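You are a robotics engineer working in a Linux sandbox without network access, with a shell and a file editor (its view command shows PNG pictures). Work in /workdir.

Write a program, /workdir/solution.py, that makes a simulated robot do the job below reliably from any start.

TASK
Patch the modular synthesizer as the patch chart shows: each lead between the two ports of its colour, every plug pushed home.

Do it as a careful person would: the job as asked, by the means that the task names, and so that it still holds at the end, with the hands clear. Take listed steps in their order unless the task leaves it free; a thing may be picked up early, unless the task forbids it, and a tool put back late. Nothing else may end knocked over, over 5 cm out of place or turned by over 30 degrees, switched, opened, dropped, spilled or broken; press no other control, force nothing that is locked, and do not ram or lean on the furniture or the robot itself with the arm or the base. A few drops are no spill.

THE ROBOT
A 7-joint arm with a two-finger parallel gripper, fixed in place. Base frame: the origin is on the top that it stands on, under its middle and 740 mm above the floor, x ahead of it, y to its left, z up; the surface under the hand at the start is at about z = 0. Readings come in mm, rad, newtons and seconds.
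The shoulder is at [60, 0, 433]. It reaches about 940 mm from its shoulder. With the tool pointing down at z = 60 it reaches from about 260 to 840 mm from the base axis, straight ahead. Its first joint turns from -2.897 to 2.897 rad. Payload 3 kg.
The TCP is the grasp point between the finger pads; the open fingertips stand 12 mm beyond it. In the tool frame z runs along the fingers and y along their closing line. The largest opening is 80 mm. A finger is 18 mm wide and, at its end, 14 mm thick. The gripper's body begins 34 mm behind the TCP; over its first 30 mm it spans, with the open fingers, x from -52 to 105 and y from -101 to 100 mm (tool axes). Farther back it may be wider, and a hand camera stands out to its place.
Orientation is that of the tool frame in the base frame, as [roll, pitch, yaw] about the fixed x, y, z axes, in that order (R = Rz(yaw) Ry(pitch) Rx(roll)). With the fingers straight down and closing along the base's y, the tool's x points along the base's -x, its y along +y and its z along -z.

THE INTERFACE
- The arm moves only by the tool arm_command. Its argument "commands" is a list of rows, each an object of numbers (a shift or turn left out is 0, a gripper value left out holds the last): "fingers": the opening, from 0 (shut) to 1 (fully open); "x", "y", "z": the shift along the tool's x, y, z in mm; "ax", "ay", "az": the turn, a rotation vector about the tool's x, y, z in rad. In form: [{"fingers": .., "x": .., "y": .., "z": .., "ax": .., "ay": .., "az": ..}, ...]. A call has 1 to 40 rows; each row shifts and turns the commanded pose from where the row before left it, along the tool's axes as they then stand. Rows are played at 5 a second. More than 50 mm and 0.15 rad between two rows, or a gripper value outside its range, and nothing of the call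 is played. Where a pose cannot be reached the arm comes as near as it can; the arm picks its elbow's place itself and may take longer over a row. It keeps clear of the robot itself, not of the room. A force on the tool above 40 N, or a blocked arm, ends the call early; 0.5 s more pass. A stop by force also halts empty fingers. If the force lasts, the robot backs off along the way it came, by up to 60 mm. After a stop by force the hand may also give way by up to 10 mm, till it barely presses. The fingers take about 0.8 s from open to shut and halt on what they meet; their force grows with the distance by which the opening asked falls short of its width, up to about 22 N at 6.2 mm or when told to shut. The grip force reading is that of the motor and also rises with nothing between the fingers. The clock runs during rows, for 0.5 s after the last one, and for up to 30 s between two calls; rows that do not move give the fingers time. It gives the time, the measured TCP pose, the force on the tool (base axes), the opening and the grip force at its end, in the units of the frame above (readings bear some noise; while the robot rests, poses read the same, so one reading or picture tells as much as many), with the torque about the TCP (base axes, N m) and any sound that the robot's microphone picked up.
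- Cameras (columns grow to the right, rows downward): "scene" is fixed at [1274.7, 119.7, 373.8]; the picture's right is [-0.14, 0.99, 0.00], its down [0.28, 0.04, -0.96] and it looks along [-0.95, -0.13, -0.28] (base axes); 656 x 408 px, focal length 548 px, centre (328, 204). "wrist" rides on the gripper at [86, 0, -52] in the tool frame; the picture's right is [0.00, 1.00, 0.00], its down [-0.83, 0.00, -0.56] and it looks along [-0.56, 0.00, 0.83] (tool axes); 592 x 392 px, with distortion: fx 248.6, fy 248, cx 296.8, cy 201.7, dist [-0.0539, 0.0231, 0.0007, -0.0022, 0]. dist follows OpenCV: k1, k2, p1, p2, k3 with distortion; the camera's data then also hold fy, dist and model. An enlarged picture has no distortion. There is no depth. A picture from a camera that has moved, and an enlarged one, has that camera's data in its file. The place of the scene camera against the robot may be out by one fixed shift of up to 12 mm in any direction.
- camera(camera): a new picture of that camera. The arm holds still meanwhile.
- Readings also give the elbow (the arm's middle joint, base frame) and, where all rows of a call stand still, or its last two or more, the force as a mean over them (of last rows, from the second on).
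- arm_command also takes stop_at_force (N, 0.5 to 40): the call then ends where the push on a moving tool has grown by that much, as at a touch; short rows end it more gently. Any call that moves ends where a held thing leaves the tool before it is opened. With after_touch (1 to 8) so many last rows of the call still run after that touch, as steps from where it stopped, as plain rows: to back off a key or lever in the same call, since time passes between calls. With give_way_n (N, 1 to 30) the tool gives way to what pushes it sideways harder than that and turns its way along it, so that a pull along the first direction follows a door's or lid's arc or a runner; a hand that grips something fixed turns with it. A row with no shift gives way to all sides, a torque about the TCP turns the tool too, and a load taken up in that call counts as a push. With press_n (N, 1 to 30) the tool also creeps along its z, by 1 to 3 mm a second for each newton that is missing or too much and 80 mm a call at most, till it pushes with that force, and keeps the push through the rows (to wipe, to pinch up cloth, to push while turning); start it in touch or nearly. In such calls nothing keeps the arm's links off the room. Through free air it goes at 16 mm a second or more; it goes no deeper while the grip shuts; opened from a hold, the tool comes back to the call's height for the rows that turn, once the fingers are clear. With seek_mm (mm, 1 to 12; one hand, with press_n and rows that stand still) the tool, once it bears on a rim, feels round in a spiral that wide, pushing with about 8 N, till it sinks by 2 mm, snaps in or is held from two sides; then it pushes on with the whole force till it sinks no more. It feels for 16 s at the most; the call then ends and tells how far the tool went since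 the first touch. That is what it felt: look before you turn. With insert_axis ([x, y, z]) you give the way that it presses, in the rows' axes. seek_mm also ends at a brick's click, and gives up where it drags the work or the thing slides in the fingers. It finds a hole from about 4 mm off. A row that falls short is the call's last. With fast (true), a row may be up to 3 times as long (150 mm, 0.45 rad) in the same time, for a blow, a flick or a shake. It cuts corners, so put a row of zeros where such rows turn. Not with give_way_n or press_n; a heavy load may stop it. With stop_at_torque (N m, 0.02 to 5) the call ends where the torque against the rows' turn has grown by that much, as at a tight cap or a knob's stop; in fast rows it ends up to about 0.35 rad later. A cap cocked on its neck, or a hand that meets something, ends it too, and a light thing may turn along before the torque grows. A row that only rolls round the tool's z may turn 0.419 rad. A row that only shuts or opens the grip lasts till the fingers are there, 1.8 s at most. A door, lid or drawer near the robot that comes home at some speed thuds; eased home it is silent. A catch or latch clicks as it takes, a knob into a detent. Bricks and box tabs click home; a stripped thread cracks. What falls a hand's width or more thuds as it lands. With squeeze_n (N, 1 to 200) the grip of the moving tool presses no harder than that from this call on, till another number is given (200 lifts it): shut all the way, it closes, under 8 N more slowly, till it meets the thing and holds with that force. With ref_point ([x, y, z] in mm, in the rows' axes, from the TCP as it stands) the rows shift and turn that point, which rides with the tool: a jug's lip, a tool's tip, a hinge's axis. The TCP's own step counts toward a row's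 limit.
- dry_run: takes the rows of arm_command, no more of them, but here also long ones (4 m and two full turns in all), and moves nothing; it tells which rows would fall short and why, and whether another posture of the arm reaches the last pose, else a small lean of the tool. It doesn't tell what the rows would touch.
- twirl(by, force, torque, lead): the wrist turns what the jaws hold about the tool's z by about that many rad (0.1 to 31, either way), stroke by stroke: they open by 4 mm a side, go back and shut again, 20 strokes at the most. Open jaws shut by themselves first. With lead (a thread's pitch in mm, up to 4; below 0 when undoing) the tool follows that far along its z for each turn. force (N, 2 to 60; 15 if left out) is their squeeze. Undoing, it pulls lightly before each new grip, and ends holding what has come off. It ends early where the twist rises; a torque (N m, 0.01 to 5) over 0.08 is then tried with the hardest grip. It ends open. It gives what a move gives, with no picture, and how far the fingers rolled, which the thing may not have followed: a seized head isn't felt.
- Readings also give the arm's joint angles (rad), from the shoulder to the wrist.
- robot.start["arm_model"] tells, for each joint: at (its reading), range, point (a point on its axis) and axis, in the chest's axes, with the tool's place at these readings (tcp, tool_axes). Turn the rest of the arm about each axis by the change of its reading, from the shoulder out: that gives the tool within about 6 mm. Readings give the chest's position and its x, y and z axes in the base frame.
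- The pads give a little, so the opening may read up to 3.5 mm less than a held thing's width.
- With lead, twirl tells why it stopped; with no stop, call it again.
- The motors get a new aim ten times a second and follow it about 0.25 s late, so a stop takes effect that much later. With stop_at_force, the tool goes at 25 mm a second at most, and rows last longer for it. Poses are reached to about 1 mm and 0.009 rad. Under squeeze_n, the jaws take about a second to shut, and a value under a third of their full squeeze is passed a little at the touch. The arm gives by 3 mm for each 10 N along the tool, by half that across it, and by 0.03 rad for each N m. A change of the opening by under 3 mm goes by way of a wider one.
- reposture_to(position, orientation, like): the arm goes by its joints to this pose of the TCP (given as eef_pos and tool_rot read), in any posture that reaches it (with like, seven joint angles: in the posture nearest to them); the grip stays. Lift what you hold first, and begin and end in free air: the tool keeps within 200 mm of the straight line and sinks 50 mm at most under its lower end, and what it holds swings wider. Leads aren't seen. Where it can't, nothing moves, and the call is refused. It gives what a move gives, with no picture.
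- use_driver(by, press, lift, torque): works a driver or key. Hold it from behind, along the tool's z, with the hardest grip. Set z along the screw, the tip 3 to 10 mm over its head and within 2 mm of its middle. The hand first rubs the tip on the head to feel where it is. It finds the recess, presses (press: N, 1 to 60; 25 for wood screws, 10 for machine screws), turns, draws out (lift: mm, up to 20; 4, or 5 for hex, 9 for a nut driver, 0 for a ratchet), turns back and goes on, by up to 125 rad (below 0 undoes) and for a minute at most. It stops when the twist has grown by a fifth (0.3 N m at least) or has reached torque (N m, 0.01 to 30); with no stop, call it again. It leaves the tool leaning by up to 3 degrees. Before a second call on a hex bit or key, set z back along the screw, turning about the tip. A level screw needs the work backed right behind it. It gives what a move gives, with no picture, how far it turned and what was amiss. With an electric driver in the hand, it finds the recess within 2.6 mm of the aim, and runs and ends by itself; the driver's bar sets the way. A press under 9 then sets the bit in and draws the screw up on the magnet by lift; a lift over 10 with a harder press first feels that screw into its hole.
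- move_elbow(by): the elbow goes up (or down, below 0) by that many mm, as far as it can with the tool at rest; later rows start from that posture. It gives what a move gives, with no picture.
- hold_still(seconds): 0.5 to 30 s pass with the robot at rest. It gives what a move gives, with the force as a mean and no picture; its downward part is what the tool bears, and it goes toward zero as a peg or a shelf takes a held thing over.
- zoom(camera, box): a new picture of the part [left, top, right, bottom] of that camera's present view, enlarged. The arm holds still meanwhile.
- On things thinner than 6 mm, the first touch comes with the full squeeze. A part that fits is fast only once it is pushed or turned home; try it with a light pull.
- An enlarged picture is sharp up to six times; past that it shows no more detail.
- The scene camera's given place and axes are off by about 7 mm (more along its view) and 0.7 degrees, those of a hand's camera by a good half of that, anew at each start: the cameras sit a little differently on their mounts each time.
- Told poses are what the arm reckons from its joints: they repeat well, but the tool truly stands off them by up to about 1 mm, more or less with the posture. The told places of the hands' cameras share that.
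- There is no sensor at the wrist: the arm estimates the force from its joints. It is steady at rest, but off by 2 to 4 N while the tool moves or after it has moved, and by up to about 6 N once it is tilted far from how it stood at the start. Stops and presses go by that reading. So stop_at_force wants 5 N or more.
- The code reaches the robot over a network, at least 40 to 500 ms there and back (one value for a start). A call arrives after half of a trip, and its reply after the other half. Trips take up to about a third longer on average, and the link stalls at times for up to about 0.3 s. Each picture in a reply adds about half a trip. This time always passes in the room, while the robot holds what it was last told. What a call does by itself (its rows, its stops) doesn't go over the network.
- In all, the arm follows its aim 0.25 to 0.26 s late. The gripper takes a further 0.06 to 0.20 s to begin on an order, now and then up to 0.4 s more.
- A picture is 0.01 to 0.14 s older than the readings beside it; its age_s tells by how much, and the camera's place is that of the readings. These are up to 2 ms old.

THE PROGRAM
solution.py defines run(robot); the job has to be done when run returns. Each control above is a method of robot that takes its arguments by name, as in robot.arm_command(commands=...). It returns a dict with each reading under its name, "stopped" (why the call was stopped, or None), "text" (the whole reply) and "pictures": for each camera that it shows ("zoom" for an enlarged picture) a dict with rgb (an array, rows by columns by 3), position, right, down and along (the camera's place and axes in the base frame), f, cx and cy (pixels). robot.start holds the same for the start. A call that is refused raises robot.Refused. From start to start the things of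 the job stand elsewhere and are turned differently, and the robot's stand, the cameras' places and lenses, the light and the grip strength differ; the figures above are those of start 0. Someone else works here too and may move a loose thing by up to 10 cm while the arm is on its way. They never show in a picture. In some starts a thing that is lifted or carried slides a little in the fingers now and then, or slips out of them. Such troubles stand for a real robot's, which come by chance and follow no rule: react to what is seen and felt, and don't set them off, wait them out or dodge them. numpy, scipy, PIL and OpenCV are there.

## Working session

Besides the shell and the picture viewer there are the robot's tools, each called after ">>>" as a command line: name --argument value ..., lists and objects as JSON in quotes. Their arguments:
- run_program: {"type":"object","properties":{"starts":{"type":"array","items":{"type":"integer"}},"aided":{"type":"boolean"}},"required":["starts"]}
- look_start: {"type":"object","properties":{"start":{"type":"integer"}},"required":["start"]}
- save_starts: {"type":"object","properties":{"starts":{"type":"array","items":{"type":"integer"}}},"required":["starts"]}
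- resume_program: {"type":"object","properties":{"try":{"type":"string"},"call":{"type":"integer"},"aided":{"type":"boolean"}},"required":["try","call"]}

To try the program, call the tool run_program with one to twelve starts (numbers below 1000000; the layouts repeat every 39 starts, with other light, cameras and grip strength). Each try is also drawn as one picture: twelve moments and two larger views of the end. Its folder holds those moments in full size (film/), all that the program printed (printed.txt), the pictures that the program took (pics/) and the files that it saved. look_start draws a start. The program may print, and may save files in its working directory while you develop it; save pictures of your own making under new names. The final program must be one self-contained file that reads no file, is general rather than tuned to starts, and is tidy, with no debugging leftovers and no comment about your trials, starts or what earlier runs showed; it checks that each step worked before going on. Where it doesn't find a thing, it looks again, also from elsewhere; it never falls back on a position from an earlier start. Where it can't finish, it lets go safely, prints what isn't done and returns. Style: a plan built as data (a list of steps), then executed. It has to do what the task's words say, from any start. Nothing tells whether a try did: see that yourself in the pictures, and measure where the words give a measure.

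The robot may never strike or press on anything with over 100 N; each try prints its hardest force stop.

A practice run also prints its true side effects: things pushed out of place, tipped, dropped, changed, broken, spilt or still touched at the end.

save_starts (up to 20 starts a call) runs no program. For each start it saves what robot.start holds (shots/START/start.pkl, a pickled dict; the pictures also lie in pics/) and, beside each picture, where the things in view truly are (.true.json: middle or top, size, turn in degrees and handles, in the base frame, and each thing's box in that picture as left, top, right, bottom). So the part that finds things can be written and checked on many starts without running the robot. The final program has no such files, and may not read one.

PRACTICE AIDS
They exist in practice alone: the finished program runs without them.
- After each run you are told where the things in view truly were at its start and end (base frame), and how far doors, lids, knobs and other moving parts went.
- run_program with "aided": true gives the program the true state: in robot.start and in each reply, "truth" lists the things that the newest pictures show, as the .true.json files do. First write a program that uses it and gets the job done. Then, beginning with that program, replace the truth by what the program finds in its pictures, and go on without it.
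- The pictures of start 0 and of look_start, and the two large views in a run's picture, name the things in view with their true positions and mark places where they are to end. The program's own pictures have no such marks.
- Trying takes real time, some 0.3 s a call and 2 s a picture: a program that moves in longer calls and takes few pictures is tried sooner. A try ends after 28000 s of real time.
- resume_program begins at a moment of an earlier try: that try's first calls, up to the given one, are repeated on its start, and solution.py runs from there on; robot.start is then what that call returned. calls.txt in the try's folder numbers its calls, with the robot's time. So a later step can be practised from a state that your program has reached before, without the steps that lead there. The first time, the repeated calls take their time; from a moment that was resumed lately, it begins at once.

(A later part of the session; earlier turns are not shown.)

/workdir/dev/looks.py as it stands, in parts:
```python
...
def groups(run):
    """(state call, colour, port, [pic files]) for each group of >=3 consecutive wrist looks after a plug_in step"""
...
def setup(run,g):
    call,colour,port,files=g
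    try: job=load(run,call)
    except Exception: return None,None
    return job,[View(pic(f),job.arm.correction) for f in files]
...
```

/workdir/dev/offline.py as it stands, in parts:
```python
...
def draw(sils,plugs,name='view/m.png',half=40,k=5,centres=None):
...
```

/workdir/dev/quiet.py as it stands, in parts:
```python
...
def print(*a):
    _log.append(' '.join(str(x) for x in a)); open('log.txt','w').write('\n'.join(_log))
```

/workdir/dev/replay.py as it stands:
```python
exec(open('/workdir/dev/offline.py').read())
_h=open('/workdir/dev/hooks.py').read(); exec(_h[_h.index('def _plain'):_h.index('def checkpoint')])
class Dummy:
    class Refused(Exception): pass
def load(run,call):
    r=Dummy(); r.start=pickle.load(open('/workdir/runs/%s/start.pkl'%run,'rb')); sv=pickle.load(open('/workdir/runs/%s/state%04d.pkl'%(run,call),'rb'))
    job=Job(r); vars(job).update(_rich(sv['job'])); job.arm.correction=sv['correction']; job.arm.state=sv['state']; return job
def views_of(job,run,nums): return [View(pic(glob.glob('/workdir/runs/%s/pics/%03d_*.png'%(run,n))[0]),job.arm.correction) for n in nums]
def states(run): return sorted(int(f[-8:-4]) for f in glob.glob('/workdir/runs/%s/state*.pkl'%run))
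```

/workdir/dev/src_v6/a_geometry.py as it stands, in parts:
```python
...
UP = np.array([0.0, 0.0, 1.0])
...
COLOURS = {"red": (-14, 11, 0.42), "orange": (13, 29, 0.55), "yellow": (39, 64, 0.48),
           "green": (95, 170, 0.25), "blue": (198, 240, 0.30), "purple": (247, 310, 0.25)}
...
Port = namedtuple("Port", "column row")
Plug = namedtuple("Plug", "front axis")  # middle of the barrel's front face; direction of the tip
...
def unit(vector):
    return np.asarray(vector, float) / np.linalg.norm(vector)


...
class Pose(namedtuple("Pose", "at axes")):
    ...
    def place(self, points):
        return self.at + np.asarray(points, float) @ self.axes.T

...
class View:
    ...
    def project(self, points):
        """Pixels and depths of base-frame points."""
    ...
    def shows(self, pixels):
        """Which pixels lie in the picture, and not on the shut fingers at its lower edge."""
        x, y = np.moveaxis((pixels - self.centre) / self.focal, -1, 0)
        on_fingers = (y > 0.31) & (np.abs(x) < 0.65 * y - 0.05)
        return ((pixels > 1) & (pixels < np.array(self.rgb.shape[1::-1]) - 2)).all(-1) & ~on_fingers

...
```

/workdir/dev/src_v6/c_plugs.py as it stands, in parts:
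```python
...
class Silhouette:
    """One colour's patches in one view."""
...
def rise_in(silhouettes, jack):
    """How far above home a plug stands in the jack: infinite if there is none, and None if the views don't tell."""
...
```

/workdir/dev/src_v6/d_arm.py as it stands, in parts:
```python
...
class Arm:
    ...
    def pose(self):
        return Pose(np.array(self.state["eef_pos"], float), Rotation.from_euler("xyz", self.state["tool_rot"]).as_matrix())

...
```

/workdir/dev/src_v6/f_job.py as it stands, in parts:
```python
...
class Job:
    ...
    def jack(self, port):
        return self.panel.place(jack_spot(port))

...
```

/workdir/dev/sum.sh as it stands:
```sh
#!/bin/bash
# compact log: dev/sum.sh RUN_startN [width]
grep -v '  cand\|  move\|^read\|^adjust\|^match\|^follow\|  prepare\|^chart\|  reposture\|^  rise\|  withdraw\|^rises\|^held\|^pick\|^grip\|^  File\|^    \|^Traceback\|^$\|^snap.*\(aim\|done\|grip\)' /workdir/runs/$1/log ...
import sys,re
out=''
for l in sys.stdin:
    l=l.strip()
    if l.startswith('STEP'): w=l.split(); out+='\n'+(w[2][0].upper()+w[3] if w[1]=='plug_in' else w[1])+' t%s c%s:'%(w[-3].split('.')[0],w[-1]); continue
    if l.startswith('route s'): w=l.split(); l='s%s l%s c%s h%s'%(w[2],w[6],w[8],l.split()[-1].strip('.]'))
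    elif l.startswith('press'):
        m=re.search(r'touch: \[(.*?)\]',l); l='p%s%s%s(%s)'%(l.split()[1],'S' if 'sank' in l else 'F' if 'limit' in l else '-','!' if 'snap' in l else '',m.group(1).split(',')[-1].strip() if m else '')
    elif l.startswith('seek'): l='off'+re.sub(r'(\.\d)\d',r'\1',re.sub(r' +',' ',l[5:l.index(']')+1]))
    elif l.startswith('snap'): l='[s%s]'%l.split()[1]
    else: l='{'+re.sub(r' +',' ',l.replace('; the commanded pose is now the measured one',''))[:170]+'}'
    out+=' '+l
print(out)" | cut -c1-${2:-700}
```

```bash
cd /workdir; cat > dev/t15.py <<'E'
exec(open('/workdir/dev/looks.py').read())
def trace(*a): pass
rows=[]
for run,call,colour,port in (('024_start12',161,'orange',Port(5,0)),('024_start12',341,'orange',Port(4,1)),('024_start38',133,'orange',Port(5,0)),('024_start38',344,'orange',Port(5,0))):
    g=[g for g in groups(run) if g[0]==call][0]
    job,views=setup(run,g); print(job.gains)
    sils=[Silhouette(v,colour,job.gains) for v in views]; r=rise_in(sils,job.jack(port))
    print(run,g[0],r,len(views)); draw((sils*2)[:4],[Plug(job.jack(port),-UP)],'/tmp/x.png',half=30,k=5); rows.append(cv2.imread('/tmp/x.png'))
    v=views[0]; j=job.jack(port); n=unit((v.pose.at-j)*[1,1,0])
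    px=v.project(j+n*5.4+UP*np.array([[1],[3],[6],[10],[15],[20]]))[0].round().astype(int); c=v.rgb[px[:,1],px[:,0]]
    print(cv2.cvtColor((c/job.gains/255).astype(np.float32)[None],cv2.COLOR_RGB2HSV)[0].T)
cv2.imwrite('view/m.png',np.vstack(rows[:5]))
E
python3 dev/t15.py
```

```text
[1.02 1.01 0.97]
024_start12 161 5.066597980275752 4
[[ 6.67  9.77 13.97 13.45 13.8  13.88]
 [ 0.58  0.66  0.72  0.71  0.7   0.72]
 [ 0.3   0.36  0.4   0.44  0.45  0.47]]
[1.02 1.01 0.97]
024_start12 341 7.07007905808635 3
[[ 8.28  8.28 11.13 11.7  13.9  15.18]
 [ 0.47  0.47  0.53  0.6   0.61  0.65]
 [ 0.42  0.42  0.48  0.51  0.55  0.57]]
[1.04 1.   0.96]
024_start38 133 4.2586726686513785 4
[[10.75 12.13 12.64 14.36 15.48 15.31]
 [ 0.56  0.68  0.71  0.69  0.73  0.73]
 [ 0.3   0.39  0.44  0.48  0.49  0.52]]
[1.04 1.   0.96]
024_start38 344 None 3
[[ 4.94 11.11 12.22 12.6  13.64 13.1 ]
 [ 0.56  0.69  0.67  0.7   0.71  0.69]
 [ 0.37  0.39  0.44  0.44  0.45  0.48]]
```

View /workdir/view/m.png

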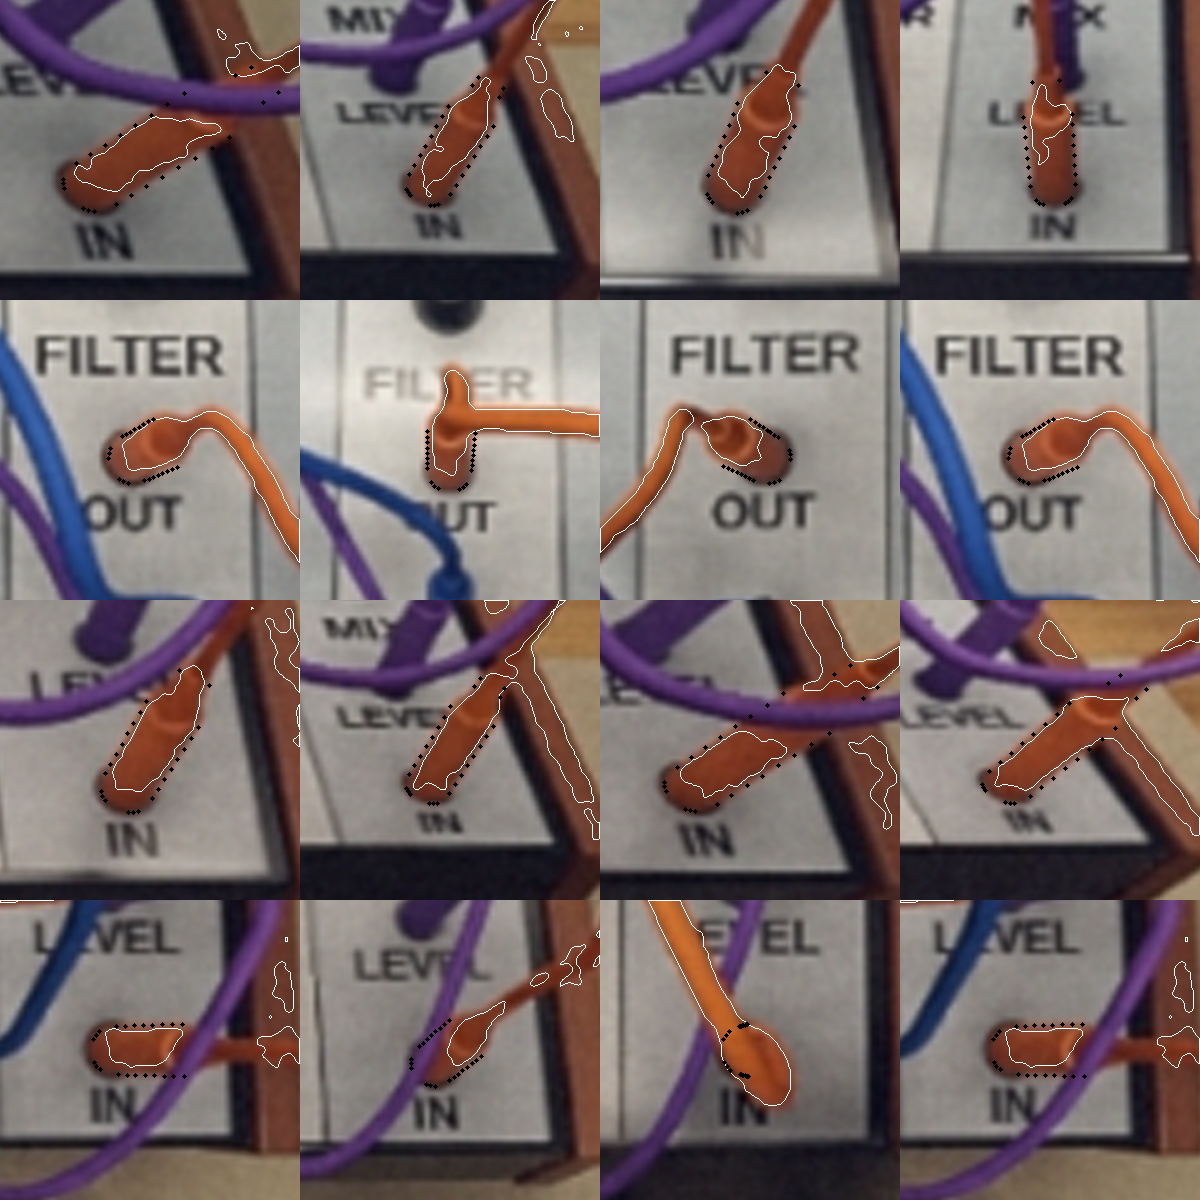

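```bash
cd /workdir; cat > dev/t17.py <<'E'
exec(open('/workdir/dev/looks.py').read())
def trace(*a): pass
import collections
data=collections.defaultdict(list)
for run in [os.path.basename(r) for r in sorted(glob.glob('/workdir/runs/02[24]_*'))]:
    gs=groups(run)
    for g in gs[:9:2]+gs[-3:]:
        job,views=setup(run,g)
        if job is None or run.endswith('022_start33') and g[0]>270: continue
        for v in views:
            for q,c in job.filled.items():
                j=job.jack(q); n=unit((v.pose.at-j)*[1,1,0]); s=np.cross(UP,n)
                P=np.array([j+n*4+s*a+UP*h for h in (2,5,9,14,20) for a in (-3,0,3)]); px=v.project(P)[0]
                ok=v.shows(px)
                if ok.all() and abs(unit(v.pose.at-j)[2])<.93:
                    px=px.round().astype(int); data[c].append(cv2.cvtColor((v.rgb[px[:,1],px[:,0]]/job.gains/255).astype(np.float32)[None],cv2.COLOR_RGB2HSV)[0])
            if len(job.filled)<4:
                for c,u in dict(red=44,green=132,yellow=-220).items():
                    P=job.panel.place([[u+d+a,-78-h,-40.5] for d in (-22,22) for h in (2,5,9,14,20) for a in (-3,0,3)]); px=v.project(P)[0]
                    if v.shows(px).all():
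                        px=px.round().astype(int); data[c].append(cv2.cvtColor((v.rgb[px[:,1],px[:,0]]/job.gains/255).astype(np.float32)[None],cv2.COLOR_RGB2HSV)[0])
for c,(lo,hi,ls) in COLOURS.items():
    d=np.vstack(data[c]); m=(lo+hi)/2; d[:,0]=(d[:,0]-m+180)%360-180+m; d=d[np.abs(d[:,0]-m)<(hi-lo)/2+14]; print(c,(lo,hi,ls),len(d))
    for a,b in ((0,.25),(.25,.35),(.35,.45),(.45,.55),(.55,.7),(.7,.85),(.85,2)):
        e=d[(d[:,2]>a)&(d[:,2]<=b)]
        if len(e)>30: print('   V<%.2f n%5d hue'%(b,len(e)),np.percentile(e[:,0],[3,15,50,85,97]).round(),'sat',np.percentile(e[:,1],[3,15,50]))
E
python3 dev/t17.py; dev/sum.sh 024_start11 600
```

```text
red (-14, 11, 0.42) 4396
   V<0.45 n  199 hue [-8. -7. -5. -3. -2.] sat [0.49 0.58 0.7 ]
   V<0.55 n  822 hue [-6. -5. -3. -1.  2.] sat [0.56 0.64 0.69]
   V<0.70 n 1702 hue [-5. -3. -1.  0.  2.] sat [0.59 0.64 0.69]
   V<0.85 n 1129 hue [-2. -1.  0.  2.  3.] sat [0.58 0.61 0.65]
   V<2.00 n  520 hue [-1. -0.  2.  3.  4.] sat [0.47 0.54 0.6 ]
orange (13, 29, 0.55) 5110
   V<0.35 n   38 hue [ 5.  9. 11. 13. 14.] sat [0.43 0.51 0.58]
   V<0.45 n  602 hue [ 9. 12. 14. 16. 17.] sat [0.49 0.57 0.66]
   V<0.55 n 1769 hue [12. 14. 16. 17. 18.] sat [0.54 0.62 0.69]
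   V<0.70 n 2153 hue [15. 16. 18. 19. 22.] sat [0.58 0.64 0.7 ]
   V<0.85 n  535 hue [18. 19. 21. 22. 23.] sat [0.59 0.65 0.69]
yellow (39, 64, 0.48) 5451
   V<0.45 n  250 hue [37. 39. 41. 44. 62.] sat [0.43 0.51 0.62]
   V<0.55 n 1009 hue [40. 41. 44. 46. 47.] sat [0.51 0.58 0.66]
   V<0.70 n 2045 hue [42. 44. 45. 47. 49.] sat [0.55 0.62 0.68]
   V<0.85 n 1250 hue [44. 46. 48. 49. 50.] sat [0.57 0.64 0.7 ]
   V<2.00 n  889 hue [48. 49. 50. 53. 60.] sat [0.44 0.56 0.64]
green (95, 170, 0.25) 5457
   V<0.25 n   65 hue [129. 135. 141. 144. 150.] sat [0.27 0.37 0.47]
   V<0.35 n  914 hue [126. 133. 137. 141. 144.] sat [0.33 0.42 0.5 ]
   V<0.45 n 1791 hue [125. 131. 134. 137. 140.] sat [0.35 0.43 0.5 ]
   V<0.55 n 1398 hue [126. 129. 132. 135. 137.] sat [0.41 0.46 0.5 ]
   V<0.70 n  918 hue [118. 128. 131. 133. 135.] sat [0.41 0.44 0.47]
   V<0.85 n  314 hue [120. 122. 125. 132. 134.] sat [0.33 0.38 0.43]
   V<2.00 n   57 hue [122. 123. 124. 125. 126.] sat [0.3  0.33 0.37]
blue (198, 240, 0.3) 4379
   V<0.35 n  550 hue [206. 222. 223. 225. 229.] sat [0.38 0.53 0.62]
   V<0.45 n 1786 hue [220. 221. 223. 224. 226.] sat [0.46 0.56 0.64]
   V<0.55 n 1491 hue [220. 221. 222. 224. 227.] sat [0.45 0.55 0.63]
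   V<0.70 n  511 hue [220. 221. 222. 224. 227.] sat [0.4  0.51 0.6 ]
purple (247, 310, 0.25) 6899
   V<0.25 n  167 hue [255. 259. 262. 271. 304.] sat [0.36 0.46 0.54]
   V<0.35 n 2066 hue [256. 260. 263. 266. 275.] sat [0.39 0.49 0.55]
   V<0.45 n 2542 hue [257. 260. 263. 266. 271.] sat [0.42 0.48 0.53]
   V<0.55 n 1660 hue [260. 262. 265. 271. 275.] sat [0.41 0.47 0.52]
   V<0.70 n  441 hue [261. 263. 270. 274. 276.] sat [0.4  0.46 0.5 ]

survey t0 c0: {[123. 56. 217. 276. 30. 275.]]} {[121. 51. 217. 277. 28. 276.]]} {[123. 66. 217. 276. 37. 276.]]}
P5B t25 c23: s43 l40 c4.8 h28 p11S!(-6.1) off[0.9 0.4 1.6]
P3B t90 c53: s54 l-180 c2.1 h28 p11S!(-13.5) off[-0.5 2.2 0.1]
O4B t144 c80: {route none 0 0} {shift orange [241.49 -93.51 -32.5 ] [ 110. -185. -25.] []} {pinch 9.6} {SETBACK no orange plug lay where it could be taken} [s5]
O4B t202 c105: {route none 0 0} {shift orange [ 142.14 -168.95 -32.5 ] [ 82.76 -185. -25. ] []} {pinch 9.6} {SETBACK no orange plug lay where it could be taken} [s6]
O4B t248 c122: s40 l20 c6.2 h28 p11S(-5.4) p18S!(-4.2) off[ 0.5 -0.5 1.4]
O5F t310 c151: s54 l-180 c2.9 h28 {SETBACK the orange plug isn't where it was seen} [s9]
O5F t348 c166: s-62 l150 c6.4 h28 p11S!(-13.3) off[-1.0 0.2 -0.3]
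B2B t422 c191: s43 l-10 c4.8 h28 {refused [ 0.11 -0.38 -0.47 2.74 0.69 1.15 0.85] [-1.73 0.91 1.77 2.36 -0.96 1.24 -3.33] it found no way there; nothing moved} {TROUBLE the way to the jack is out of reach} [s12] {SETBACK the way to the jack is out of reach} [s13]
B2B t473 c216: s43 l-10 c8.0 h28 {refused [ 0.35 -0.21 -0.62 2.52 0.45 1.4 0.61] [-1.73 0.91 1.77 2.36 -0.96 1.24 -3.33] it found no way there; nothing moved} {TROUBLE the way to the jack is out of reach} [s14] {SETBACK the way to the jack is out of reach} [s15]
B2B t518 c239: s-54 l20 c12.7 h28 p11S!(-13.9) off[0.0 1.7 2.4]
B4F t578 c268: s54 l150 c1.3 h28 p11S!(-5.7) off[-0.3 0.9 1.2 ]
Y1B t628 c295: s43 l-10 c6.1 h28 {refused [-0.37 -0.31 0.09 2.66 0.38 1.59 0.33] [-1.9 1.2 1.94 2.61 -1.08 1.43 -2.98] it found no way there; nothing moved} {TROUBLE the way to the jack is out of reach} [s20] {SETBACK the way to the jack is out of reach} [s21]
Y1B t681 c318: s48 l20 c8.4 h28 {STOP stopped in row 3: the force on the tool changed by as much as was asked; the commanded pos [311.7 6. 31.1] left [ 0.14 0.07 -2.99] [0.5, 0.3, 2.2]} {SETBACK something lay in the hand's way to the yellow plug} [s22]
Y1B t728 c335: s43 l-10 c12.1 h28 {refused [-0.46 -0.41 -0.04 2.75 0.44 1.52 0.46] [-1.9 1.2 1.94 2.61 -1.08 1.43 -2.98] it found no way there; nothing moved} {TROUBLE the way to the jack is out of reach} [s23] {SETBACK the way to the jack is out of reach} [s24]
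Y1B t780 c360: s48 l20 c17.9 h28 {refused [-1.14 -0.56 0.67 2.73 0.65 1.64 0.27] [-2.08 0.83 2.03 2.64 -0.82 1.13 -3.09] it found no way there; nothing moved} {TROUBLE the way to the jack is out of reach} [s25] {SETBACK the way to the jack is out of reach} [s26]
Y1B t835 c386: s40 l-10 c23.3 h28 {refused [-1.77 -0.97 1.14 2.67 0.91 2.06 -0.02] [-1.92 0.95 1.91 2.53 -0.96 1.24 -3.32] it found no way there; nothing moved} {TROUBLE the way to the jack is out of reach} [s27] {SETBACK the way to the jack is out of reach} [s28]
Y1B t890 c412: {route none 26 26} {SETBACK no yellow plug lay where it could be taken} [s29] {RuntimeError: dev limit} {real time 1774.915}
```

```bash
cd /workdir; sed -i "s/\^snap\.\*/^ \\\\[\\\\|^snap.*/" dev/sum.sh; for s in 33 20 28; do echo == $s; dev/sum.sh 024_start$s 1100 | sed 's/stopped in row [0-9]*: the force on the tool changed by as much as was asked; the commanded po[s]*//'; done; grep -A1 "prepare" runs/024_start11/log.txt | grep -B1 "refused\|reposture" | grep -v "^--" | cut -c1-60 | paste - - | awk '{print $3,$4,$5}' | tr '\n' ';'
```

```text
== 33

survey t0 c0:
P5B t29 c23: s43 l40 c3.5 h28 p11S(-8.4) p18-(-1.7) off[ 3.2 -2.2 3.5] {stands [ 2.76 -1.7 0.04] [ 0.01 0.01 -1. ]} p22S!(-4.9)
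P3B t123 c60: s54 l150 c4.8 h28 p11S(-7.0) p18-(-1.1) off[2.4 2.4 4.3] {stands [1.29 0.5 5.59] [ 0.06 0.1 -0.99]} p22S!(-5.1)
O4B t220 c94: s43 l30 c5.3 h28 p11S(-8.9) p18S!(-3.5) off[0.8 0.5 1.3]
O5F t285 c125: s-84 l-170 c6.3 h28 p11S!(-5.7) off[ 0.6 0.4 -1.4]
B2B t343 c150: s43 l30 c3.2 h28 p11S!(-5.9) off[-0.0 -0.2 0.6]
B4F t398 c178: s54 l150 c2.6 h28 p11S!(-5.9) off[-0.2 -0.5 0.3]
Y1B t452 c205: s43 l10 c4.9 h28 p11S!(-6.3) off[1.0 1.1 0.2]
Y3F t517 c233: s54 l150 c5.9 h28 p11S(-8.4) p18S!(-4.6) off[-0.2 -0.1 -1.6]
G0B t581 c259: s43 l-10 c3.2 h28 p11S!(-12.8) off[-0.0 0.4 0.7]
G2F t645 c289: s-62 l-180 c4.3 h28 {SETBACK the green plug isn't where it was seen} [s19]
G2F t697 c304: s40 l-170 c5.7 h28 p11S(-8.9) p18-(-1.0) off[-1.6 5.5 1.4] {stands [-1.91 7.17 4.85] [ 0. -0.02 -1. ]} p11-(-3.6) off[-7.8 2.4 3.9] {stands [-7.6 1.02 -1.74] [-0.02 0.05 -1. ]} p11-(-0.9) off[-3.5 10.2 4.3] {stands [-2.54 6.25 1.31] [-0.03 0.13 -0.99]} p11-(-1.7) off[-3.3 -1.8 1.8] {stands [-3.29 -2.13 -0.79] [-0.01 0.04 -1. ]} p11S(-1.1) p18-(-0.2) off[-4.0 13.4 1.5] {stands [-4.21 14.29 2.48] [-0.01 -0.02 -1. ]} p11-(-1.5) off[ 6.5 -10.7 -8.2] {stands [ 6.6 -10.63 0.12] [ 0.01 -0. -1. ]} {TROUBLE the green plug didn't find its jack} [s26] {SETBACK the green plug didn't find its jack} [s27]
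G2F t929 c376: s-84 l-180 c10.6 h28 p11S!(-5.7) off[-0.0 0.3 -0.3]
R0F t985 c401: s43 l70 c5.8 h28 p11S!(-5.6) off[-0.1 0.0 -1.8]
R1F t1049 c429: s-72 l-180 c4.8 h10 p11S!(-5.7) off[ 0.0 -0.8 0.5]
inspect t1112 c454: {real time 2767.086}
== 20

survey t0 c0:
P5B t25 c23: s48 l30 c3.6 h28 p11S!(-14.4) off[ 1.5 0.5 -1.5]
P3B t91 c55: s54 l150 c2.8 h28 p11S(-9.1) p18S!(-4.3) off[-1.1 -3.0 -2.0]
O4B t166 c83: s40 l20 c5.2 h28 p11S(-9.5) p18S!(-4.3) off[ 0.8 1.1 -0.9]
O5F t232 c114: s-84 l-170 c7.0 h28 p11S!(-5.9) off[ 0.5 -0.4 -0.6]
B2B t291 c139: s43 l40 c3.9 h28 p11S!(-14.0) off[ 0.5 0.6 -1.7]
B4F t347 c167: s54 l150 c2.5 h28 p11S!(-13.1) off[-0.8 -0.6 -1.5]
Y1B t402 c194: s40 l40 c5.3 h28 p11S!(-13.0) off[ 0.1 0.5 -1.1]
Y3F t464 c222: s54 l150 c3.0 h28 p11S!(-6.7) off[-0.0 -0.0 -2.1]
G0B t519 c247: s43 l20 c3.3 h28 p11S!(-6.7) off[ 0.1 0.2 -1.1]
G2F t587 c279: s-62 l-170 c5.9 h28 p11S(-7.0) p18-(-1.5) off[0.1 1.2 3.7] {stands [ 0.49 -0.68 3.43] [-0.05 0.03 -1. ]} p22S!(-4.3)
R0F t664 c311: s40 l70 c7.0 h28 p11S!(-5.7) off[ 0.3 0.2 -1.2]
R1F t730 c341: s-84 l-180 c8.6 h28 p11S!(-6.0) off[ 0.0 0.1 -0.2]
inspect t781 c366: {real time 1733.08}
== 28

survey t0 c0:
P5B t30 c23: s43 l30 c3.1 h28 p11S!(-5.9) off[-0.1 -0.7 -0.2]
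P3B t98 c55: s-62 l-180 c5.4 h28 p11S!(-6.6) off[-0.1 -0.0 1.8 ]
O4B t175 c82: s43 l30 c5.4 h73 p11S!(-6.1) off[ 0.1 -0.5 -0.5]
O5F t235 c110: s40 l160 c12.0 h28 p11S!(-13.9) off[ 0.8 3.1 -0.5]
B2B t293 c135: {MOVED [0.27 1.39 0. ] 0.445} s43 l40 c3.6 h28 p11S!(-5.9) off[ 0.2 -0.9 -0.4]
B4F t351 c163: s54 l150 c4.9 h10 p11S!(-6.0) off[ 0.1 -0.6 -0.6]
Y1B t422 c190: s43 l40 c4.6 h28 p11S!(-6.2) off[ 0.1 -0.0 -0.8]
Y3F t485 c218: s54 l150 c2.9 h28 p11S!(-12.3) off[ 0.2 0.1 -0.4]
G0B t541 c245: s43 l40 c3.8 h28 p11S!(-6.1) off[ 0.3 -0.8 -0.8]
G2F t612 c277: s54 l150 c3.8 h28 p11S!(-5.7) off[ 0.5 0.5 -0.0]
R0F t674 c302: s43 l70 c5.7 h28 p11S!(-5.7) off[-0.1 -0.3 -0.7]
R1F t741 c332: s-84 l-180 c7.7 h28 p11S!(-5.7) off[-0.3 -0.1 0.2]
inspect t797 c357: {real time 1831.848}
1.519 27.555 reposture;2.262 16.747 reposture;2.512 142.114 reposture;1.095 32.853 reposture;1.674 51.225 reposture;1.364 51.716 reposture;2.635 20.16 reposture;1.591 78.2 reposture;4.516 207.585 refused;4.35 202.815 refused;0.842 10.965 reposture;1.166 26.171 reposture;1.06 30.397 reposture;4.645 195.262 refused;5.392 209.74 refused;4.383 10.282 reposture;1.637 4.457 reposture;4.955 159.342 refused;3.17 156.17 refused;1.236 14.236 reposture;
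```

```bash
cd /workdir; grep -B1 "isn't where" runs/024_start{33,38,11}/log.txt | grep pick | cut -c1-220; r=runs/024_start33; ls $r/s1[7-9]* $r/s2[0-8]*; awk '/call 304/{f=1} /call 376/{f=0} f' $r/log.txt | grep '^held\|^pick\|^grip' | cut -c1-200;  ls $r/pics/3[2-9]*zoom.png | head -20 | tr '\n' ' '
```

```text
runs/024_start33/log.txt-pick green [-178.76 -137.69  -36.25] [ 0.14 -0.79 -0.6 ] refit [ 0.23 -0.16 -1.25] [1.   1.   0.96 0.45] held [-15.01   0.    12.87]
runs/024_start38/log.txt-pick yellow [-120.1  -125.7   -35.46] [ 0.14 -0.74 -0.66] refit [-0.04 -0.03 -0.56] [1.   1.   1.   0.14] held [-15.01   0.    12.87]
runs/024_start11/log.txt-pick orange [  61.18 -131.35  -34.4 ] [-0.21 -0.63 -0.75] refit [ 0.04  0.   -0.06] [1.   0.54 0.73 0.29] held [13.69  0.   15.5 ]
runs/024_start33/s17_aim.png
runs/024_start33/s18_done.png
runs/024_start33/s19_setback.png
runs/024_start33/s20_aim.png
runs/024_start33/s21_aim.png
runs/024_start33/s22_aim.png
runs/024_start33/s23_aim.png
runs/024_start33/s24_aim.png
runs/024_start33/s25_aim.png
runs/024_start33/s26_setback.png
runs/024_start33/s27_setback.png
runs/024_start33/s28_aim.png
pick green [-178.65 -137.72  -36.19] [ 0.14 -0.79 -0.6 ] refit [-0.17 -0.39 -0.37] [1.   1.   0.93 1.  ] held [ 8.78  0.   16.86]
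grip 9.2 [ 0.01 -0.93 -0.46]
held [ 0.72 -0.96  0.48] -12.851 0.325
held [-2.85 -1.56  0.26] -13.649 0.332
held [-3.27 -0.7   0.28] -4.42 0.313
held [ 2.45 -0.2  -0.74] -1.31 0.315
held [-7.46 -1.36  0.6 ] -12.544 0.318
held [-3.89 -0.21  0.2 ] -6.671 0.317
held [-3.55  1.1  -0.86] -5.443 0.314
held [-0.94 -0.12 -0.52] -0.409 0.322
held [-3.67  0.08 -0.6 ] 0.123 0.307
held [-4.61 -1.32  0.6 ] -1.289 0.281
held [ 5.21 -0.44  1.26] 0.859 0.326
held [-3.17 -0.12  0.14] -0.716 0.279
runs/024_start33/pics/322_zoom.png runs/024_start33/pics/329_zoom.png runs/024_start33/pics/342_zoom.png runs/024_start33/pics/362_zoom.png runs/024_start33/pics/365_zoom.png runs/024_start33/pics/369_zoom.png runs/024_start33/pics/371_zoom.png runs/024_start33/pics/375_zoom.png runs/024_start33/pics/378_zoom.png runs/024_start33/pics/380_zoom.png runs/024_start33/pics/383_zoom.png runs/024_start33/pics/387_zoom.png runs/024_start33/pics/389_zoom.png runs/024_start33/pics/392_zoom.png runs/024_start33/pics/395_zoom.png runs/024_start33/pics/397_zoom.png 
```

```bash
cd /workdir; ls; ls dev; ls runs | tail -20; wc -l src/*.py; cat src/a_geometry.py
```

```text
dev
pics
runs
shots
solution.py
src
start0
view
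aims.py
base.py
build.sh
cal0.pkl
col.py
e1.py
e10.py
e11.py
e2.py
e3.py
e4.py
e5.py
e6.py
e7.py
e8.py
e9.py
ed.py
geo.py
hooks.py
k2.py
k3.py
k4.py
k5.py
k6.py
k7.py
kin.py
lay.py
log.sh
looks.py
mock.py
mont.py
offline.py
quiet.py
replay.py
src_v1
src_v2
src_v3
src_v4
src_v5
src_v6
sum.sh
sv0.pkl
sv10.pkl
sv13.pkl
sv6.pkl
t1.py
t10.py
t11.py
t12.py
t13.py
t14.py
t15.py
t16.py
t17.py
t2.py
t3.py
t4.py
t5.py
t6.py
t7.py
t8.py
t9.py
variants.py
018_start2
018_start4
018_start6
019_start13
019_start2
020_start13
021_start13
022_start12
022_start3
022_start33
022_start5
022_start7
022_start9
023_start33
024_start11
024_start12
024_start20
024_start28
024_start33
024_start38
  192 src/a_geometry.py
  216 src/b_panel.py
  219 src/c_plugs.py
  262 src/d_arm.py
  318 src/e_plan.py
  413 src/f_job.py
 1620 total
"""Patch a modular synthesizer as its patch chart shows.

The wrist camera finds the panel, calibrates itself on the jacks and reads the chart. The plan
is then one step for each plug: find it, grip its barrel aslant, measure it in the fingers and
press it into its jack. Lengths are in mm and angles in rad unless a name says otherwise.
"""
import contextlib
import heapq
import itertools
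from collections import Counter, defaultdict, namedtuple
from functools import partial

import cv2
import numpy as np
from scipy.ndimage import map_coordinates
from scipy.optimize import least_squares
from scipy.sparse.csgraph import dijkstra
from scipy.spatial.transform import Rotation

UP = np.array([0.0, 0.0, 1.0])

# The chart's card, measured from the middle of the knobs in its drawing, with the stand behind it.
CARD_LOW, CARD_HIGH = np.array([-215.0, -260.0, -160.0]), np.array([215.0, 60.0, 2.0])

# The synthesizer in its own frame: x along the modules, y towards the knobs, z = 0 on the panel.
COLUMNS, COLUMN_PITCH, ROW_PITCH = 6, 55.0, 38.0
FRONT, BACK = 0, 1
KNOB_Y, KNOB_RADIUS, KNOB_HEIGHT = 64.0, 10.0, 12.0
CASE_LOW, CASE_HIGH = np.array([-179.0, -41.0, -60.0]), np.array([179.0, 83.0, 1.0])
PANEL_HEIGHT, MAT_THICKNESS, MAT_FRONT = 57.0, 11.0, -240.0
SHELF_LOW, SHELF_HIGH = np.array([-1500.0, 280.0, 585.0]), np.array([1500.0, 600.0, 1500.0])  # over the bench's back

# A plug: metal tip, coloured barrel, tapering strain relief.
TIP_LENGTH, BARREL_LENGTH, BARREL_RADIUS, BODY_LENGTH = 14.0, 26.0, 5.45, 36.0
TIP_RADIUS, RELIEF_RADII = 1.75, (3.8, 2.75)
GRIP_SPOT = 17.0  # how far behind the barrel's front the pads hold it

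# Hue range in degrees and least saturation, after white balance.
COLOURS = {"red": (-14, 11, 0.42), "orange": (13, 29, 0.55), "yellow": (39, 64, 0.48),
           "green": (95, 170, 0.25), "blue": (198, 240, 0.30), "purple": (247, 310, 0.25)}

CABLE_LENGTH, ABOVE_LEADS = 245.0, 225.0

# The hand as boxes in the tool frame, each from its low to its high corner.
OPENING, FINGER_CORNER = 29.0, np.array([9.0, 12.0])
FINGER_BOXES = np.array([[(-9, y, -37), (9, y + 14, 12)] for y in (OPENING / 2, -OPENING / 2 - 14)])
BODY_BOXES = np.array([[(x0, -half, z0), (x1, half, z1)] for x0, x1, half, z0, z1 in (
    (-20, 20, 101, -66, -37), (-31, 31, 101, -100, -66), (-52, -29, 18, -89, -50), (31, 80, 15, -100, -80),
    (78, 102, 15, -90, -57), (100, 114, 15, -82, -66), (-42, 42, 42, -260, -100))])
# The robot's stand in the base frame: plate, pedestal with the first link, and pole.
STAND_BOXES = (((-200, -120, 66), (147, 218, 101)), ((-200, -110, 0), (135, 110, 260)), ((-175, 150, 0), (-95, 230, 1500)))
WRIST_LENGTH, HUB_HEIGHT, STRAIGHT_ELBOW = 207.0, 350.0, 0.65

Port = namedtuple("Port", "column row")
Plug = namedtuple("Plug", "front axis")  # middle of the barrel's front face; direction of the tip
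PORTS = [Port(column, row) for column in range(COLUMNS) for row in (FRONT, BACK)]


class Setback(Exception):
    """Something didn't go as meant; the step may be tried again."""


# ---------------------------------------------------------------- geometry

def unit(vector):
    return np.asarray(vector, float) / np.linalg.norm(vector)


def turn(rotation_vector):
    return Rotation.from_rotvec(rotation_vector).as_matrix()


def turn_of(matrix):
    return Rotation.from_matrix(matrix).as_rotvec()


def azimuth(vector):
    return np.arctan2(vector[1], vector[0])


def level(angle):
    return np.array([np.cos(angle), np.sin(angle), 0.0])


def wrapped(angle, low=-np.pi):
    return (angle - low) % (2 * np.pi) + low


def axes_from(z, x):
    """Right-handed axes with this z, and x as near to the given one as can be."""
    z = unit(z)
    x = unit(x - z * np.dot(x, z))
    return np.column_stack([x, np.cross(z, x), z])


class Pose(namedtuple("Pose", "at axes")):
    """A rigid frame."""

    def __matmul__(self, other):
        return Pose(self.place(other.at), self.axes @ other.axes)

    def inverse(self):
        return Pose(-self.at @ self.axes, self.axes.T)

    def place(self, points):
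        return self.at + np.asarray(points, float) @ self.axes.T

    def local(self, points):
        return (np.asarray(points, float) - self.at) @ self.axes

    def shifted(self, by):
        return Pose(self.at + by, self.axes)

    def at_height(self, z):
        return self.shifted(UP * (z - self.at[2]))

    def carry(self, plug):
        return Plug(self.place(plug.front), self.axes @ plug.axis)


def distances(points, others):
    """From each of the points to each of the others."""
    return np.linalg.norm(np.reshape(points, (-1, 1, 3)) - np.reshape(others, (1, -1, 3)), axis=-1)


def between(start, goal, share=0.5):
    return Pose(start.at + (goal.at - start.at) * share, turn(turn_of(goal.axes @ start.axes.T) * share) @ start.axes)


def jack_spot(port):
    return np.array([(port.column - (COLUMNS - 1) / 2) * COLUMN_PITCH, (port.row - 0.5) * ROW_PITCH, 0])


def knob_spots():
    return np.array([[jack_spot(Port(column, BACK))[0], KNOB_Y, 0] for column in range(COLUMNS)])


def tip_of(plug):
    return plug.front + plug.axis * TIP_LENGTH


def middle_of(plug):
    return plug.front - plug.axis * BARREL_LENGTH / 2


class View:
    """A picture of the wrist camera with its lens model."""

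    def __init__(self, picture, correction=np.zeros(6)):
        left, _, right = np.linalg.svd(np.column_stack([picture[k] for k in ("right", "down", "along")]))
        self.rgb = picture["rgb"]
        self.told = Pose(np.array(picture["position"], float), left @ right)
        self.focal = np.array([picture["f"], picture.get("fy", picture["f"])], float)
        self.centre = np.array([picture["cx"], picture["cy"]], float) - 0.5
        self.distortion = np.array(picture.get("dist", np.zeros(5)), float)
        self.correct(correction)

    def correct(self, correction):
        """Apply the error of the camera's mount: a shift and a turn in the camera's axes."""
        self.pose = self.told @ Pose(correction[:3], turn(correction[3:]))

    def project(self, points):
        """Pixels and depths of base-frame points."""
        seen = self.pose.local(points)
        depth = np.maximum(seen[..., 2], 1.0)
        x, y = seen[..., 0] / depth, seen[..., 1] / depth
        k1, k2, p1, p2, k3 = self.distortion
        r2 = np.minimum(x * x + y * y, 3.0)
        gain = 1 + r2 * (k1 + r2 * (k2 + r2 * k3))
        bent = np.stack([x * gain + 2 * p1 * x * y + p2 * (r2 + 2 * x * x),
                         y * gain + 2 * p2 * x * y + p1 * (r2 + 2 * y * y)], -1)
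        return bent * self.focal + self.centre, depth

    def shows(self, pixels):
        """Which pixels lie in the picture, and not on the shut fingers at its lower edge."""
        x, y = np.moveaxis((pixels - self.centre) / self.focal, -1, 0)
        on_fingers = (y > 0.31) & (np.abs(x) < 0.65 * y - 0.05)
        return ((pixels > 1) & (pixels < np.array(self.rgb.shape[1::-1]) - 2)).all(-1) & ~on_fingers

    def rays(self, pixels):
        flat = ((np.asarray(pixels, float) - self.centre) / self.focal).reshape(-1, 1, 2)
        flat = cv2.undistortPoints(flat, np.eye(3), self.distortion).reshape(-1, 2)
        rays = np.column_stack([flat, np.ones(len(flat))]) @ self.pose.axes.T
        return rays / np.linalg.norm(rays, axis=1, keepdims=True)

    def flatten(self, plane, xs, ys):
        """The picture as it would look painted on the xy plane of that frame."""
        x, y = np.meshgrid(xs, ys)
        pixels = self.project(plane.place(np.stack([x, y, 0 * x], -1)))[0].astype(np.float32)
        return cv2.remap(self.rgb, pixels[..., 0], pixels[..., 1], cv2.INTER_CUBIC)
```

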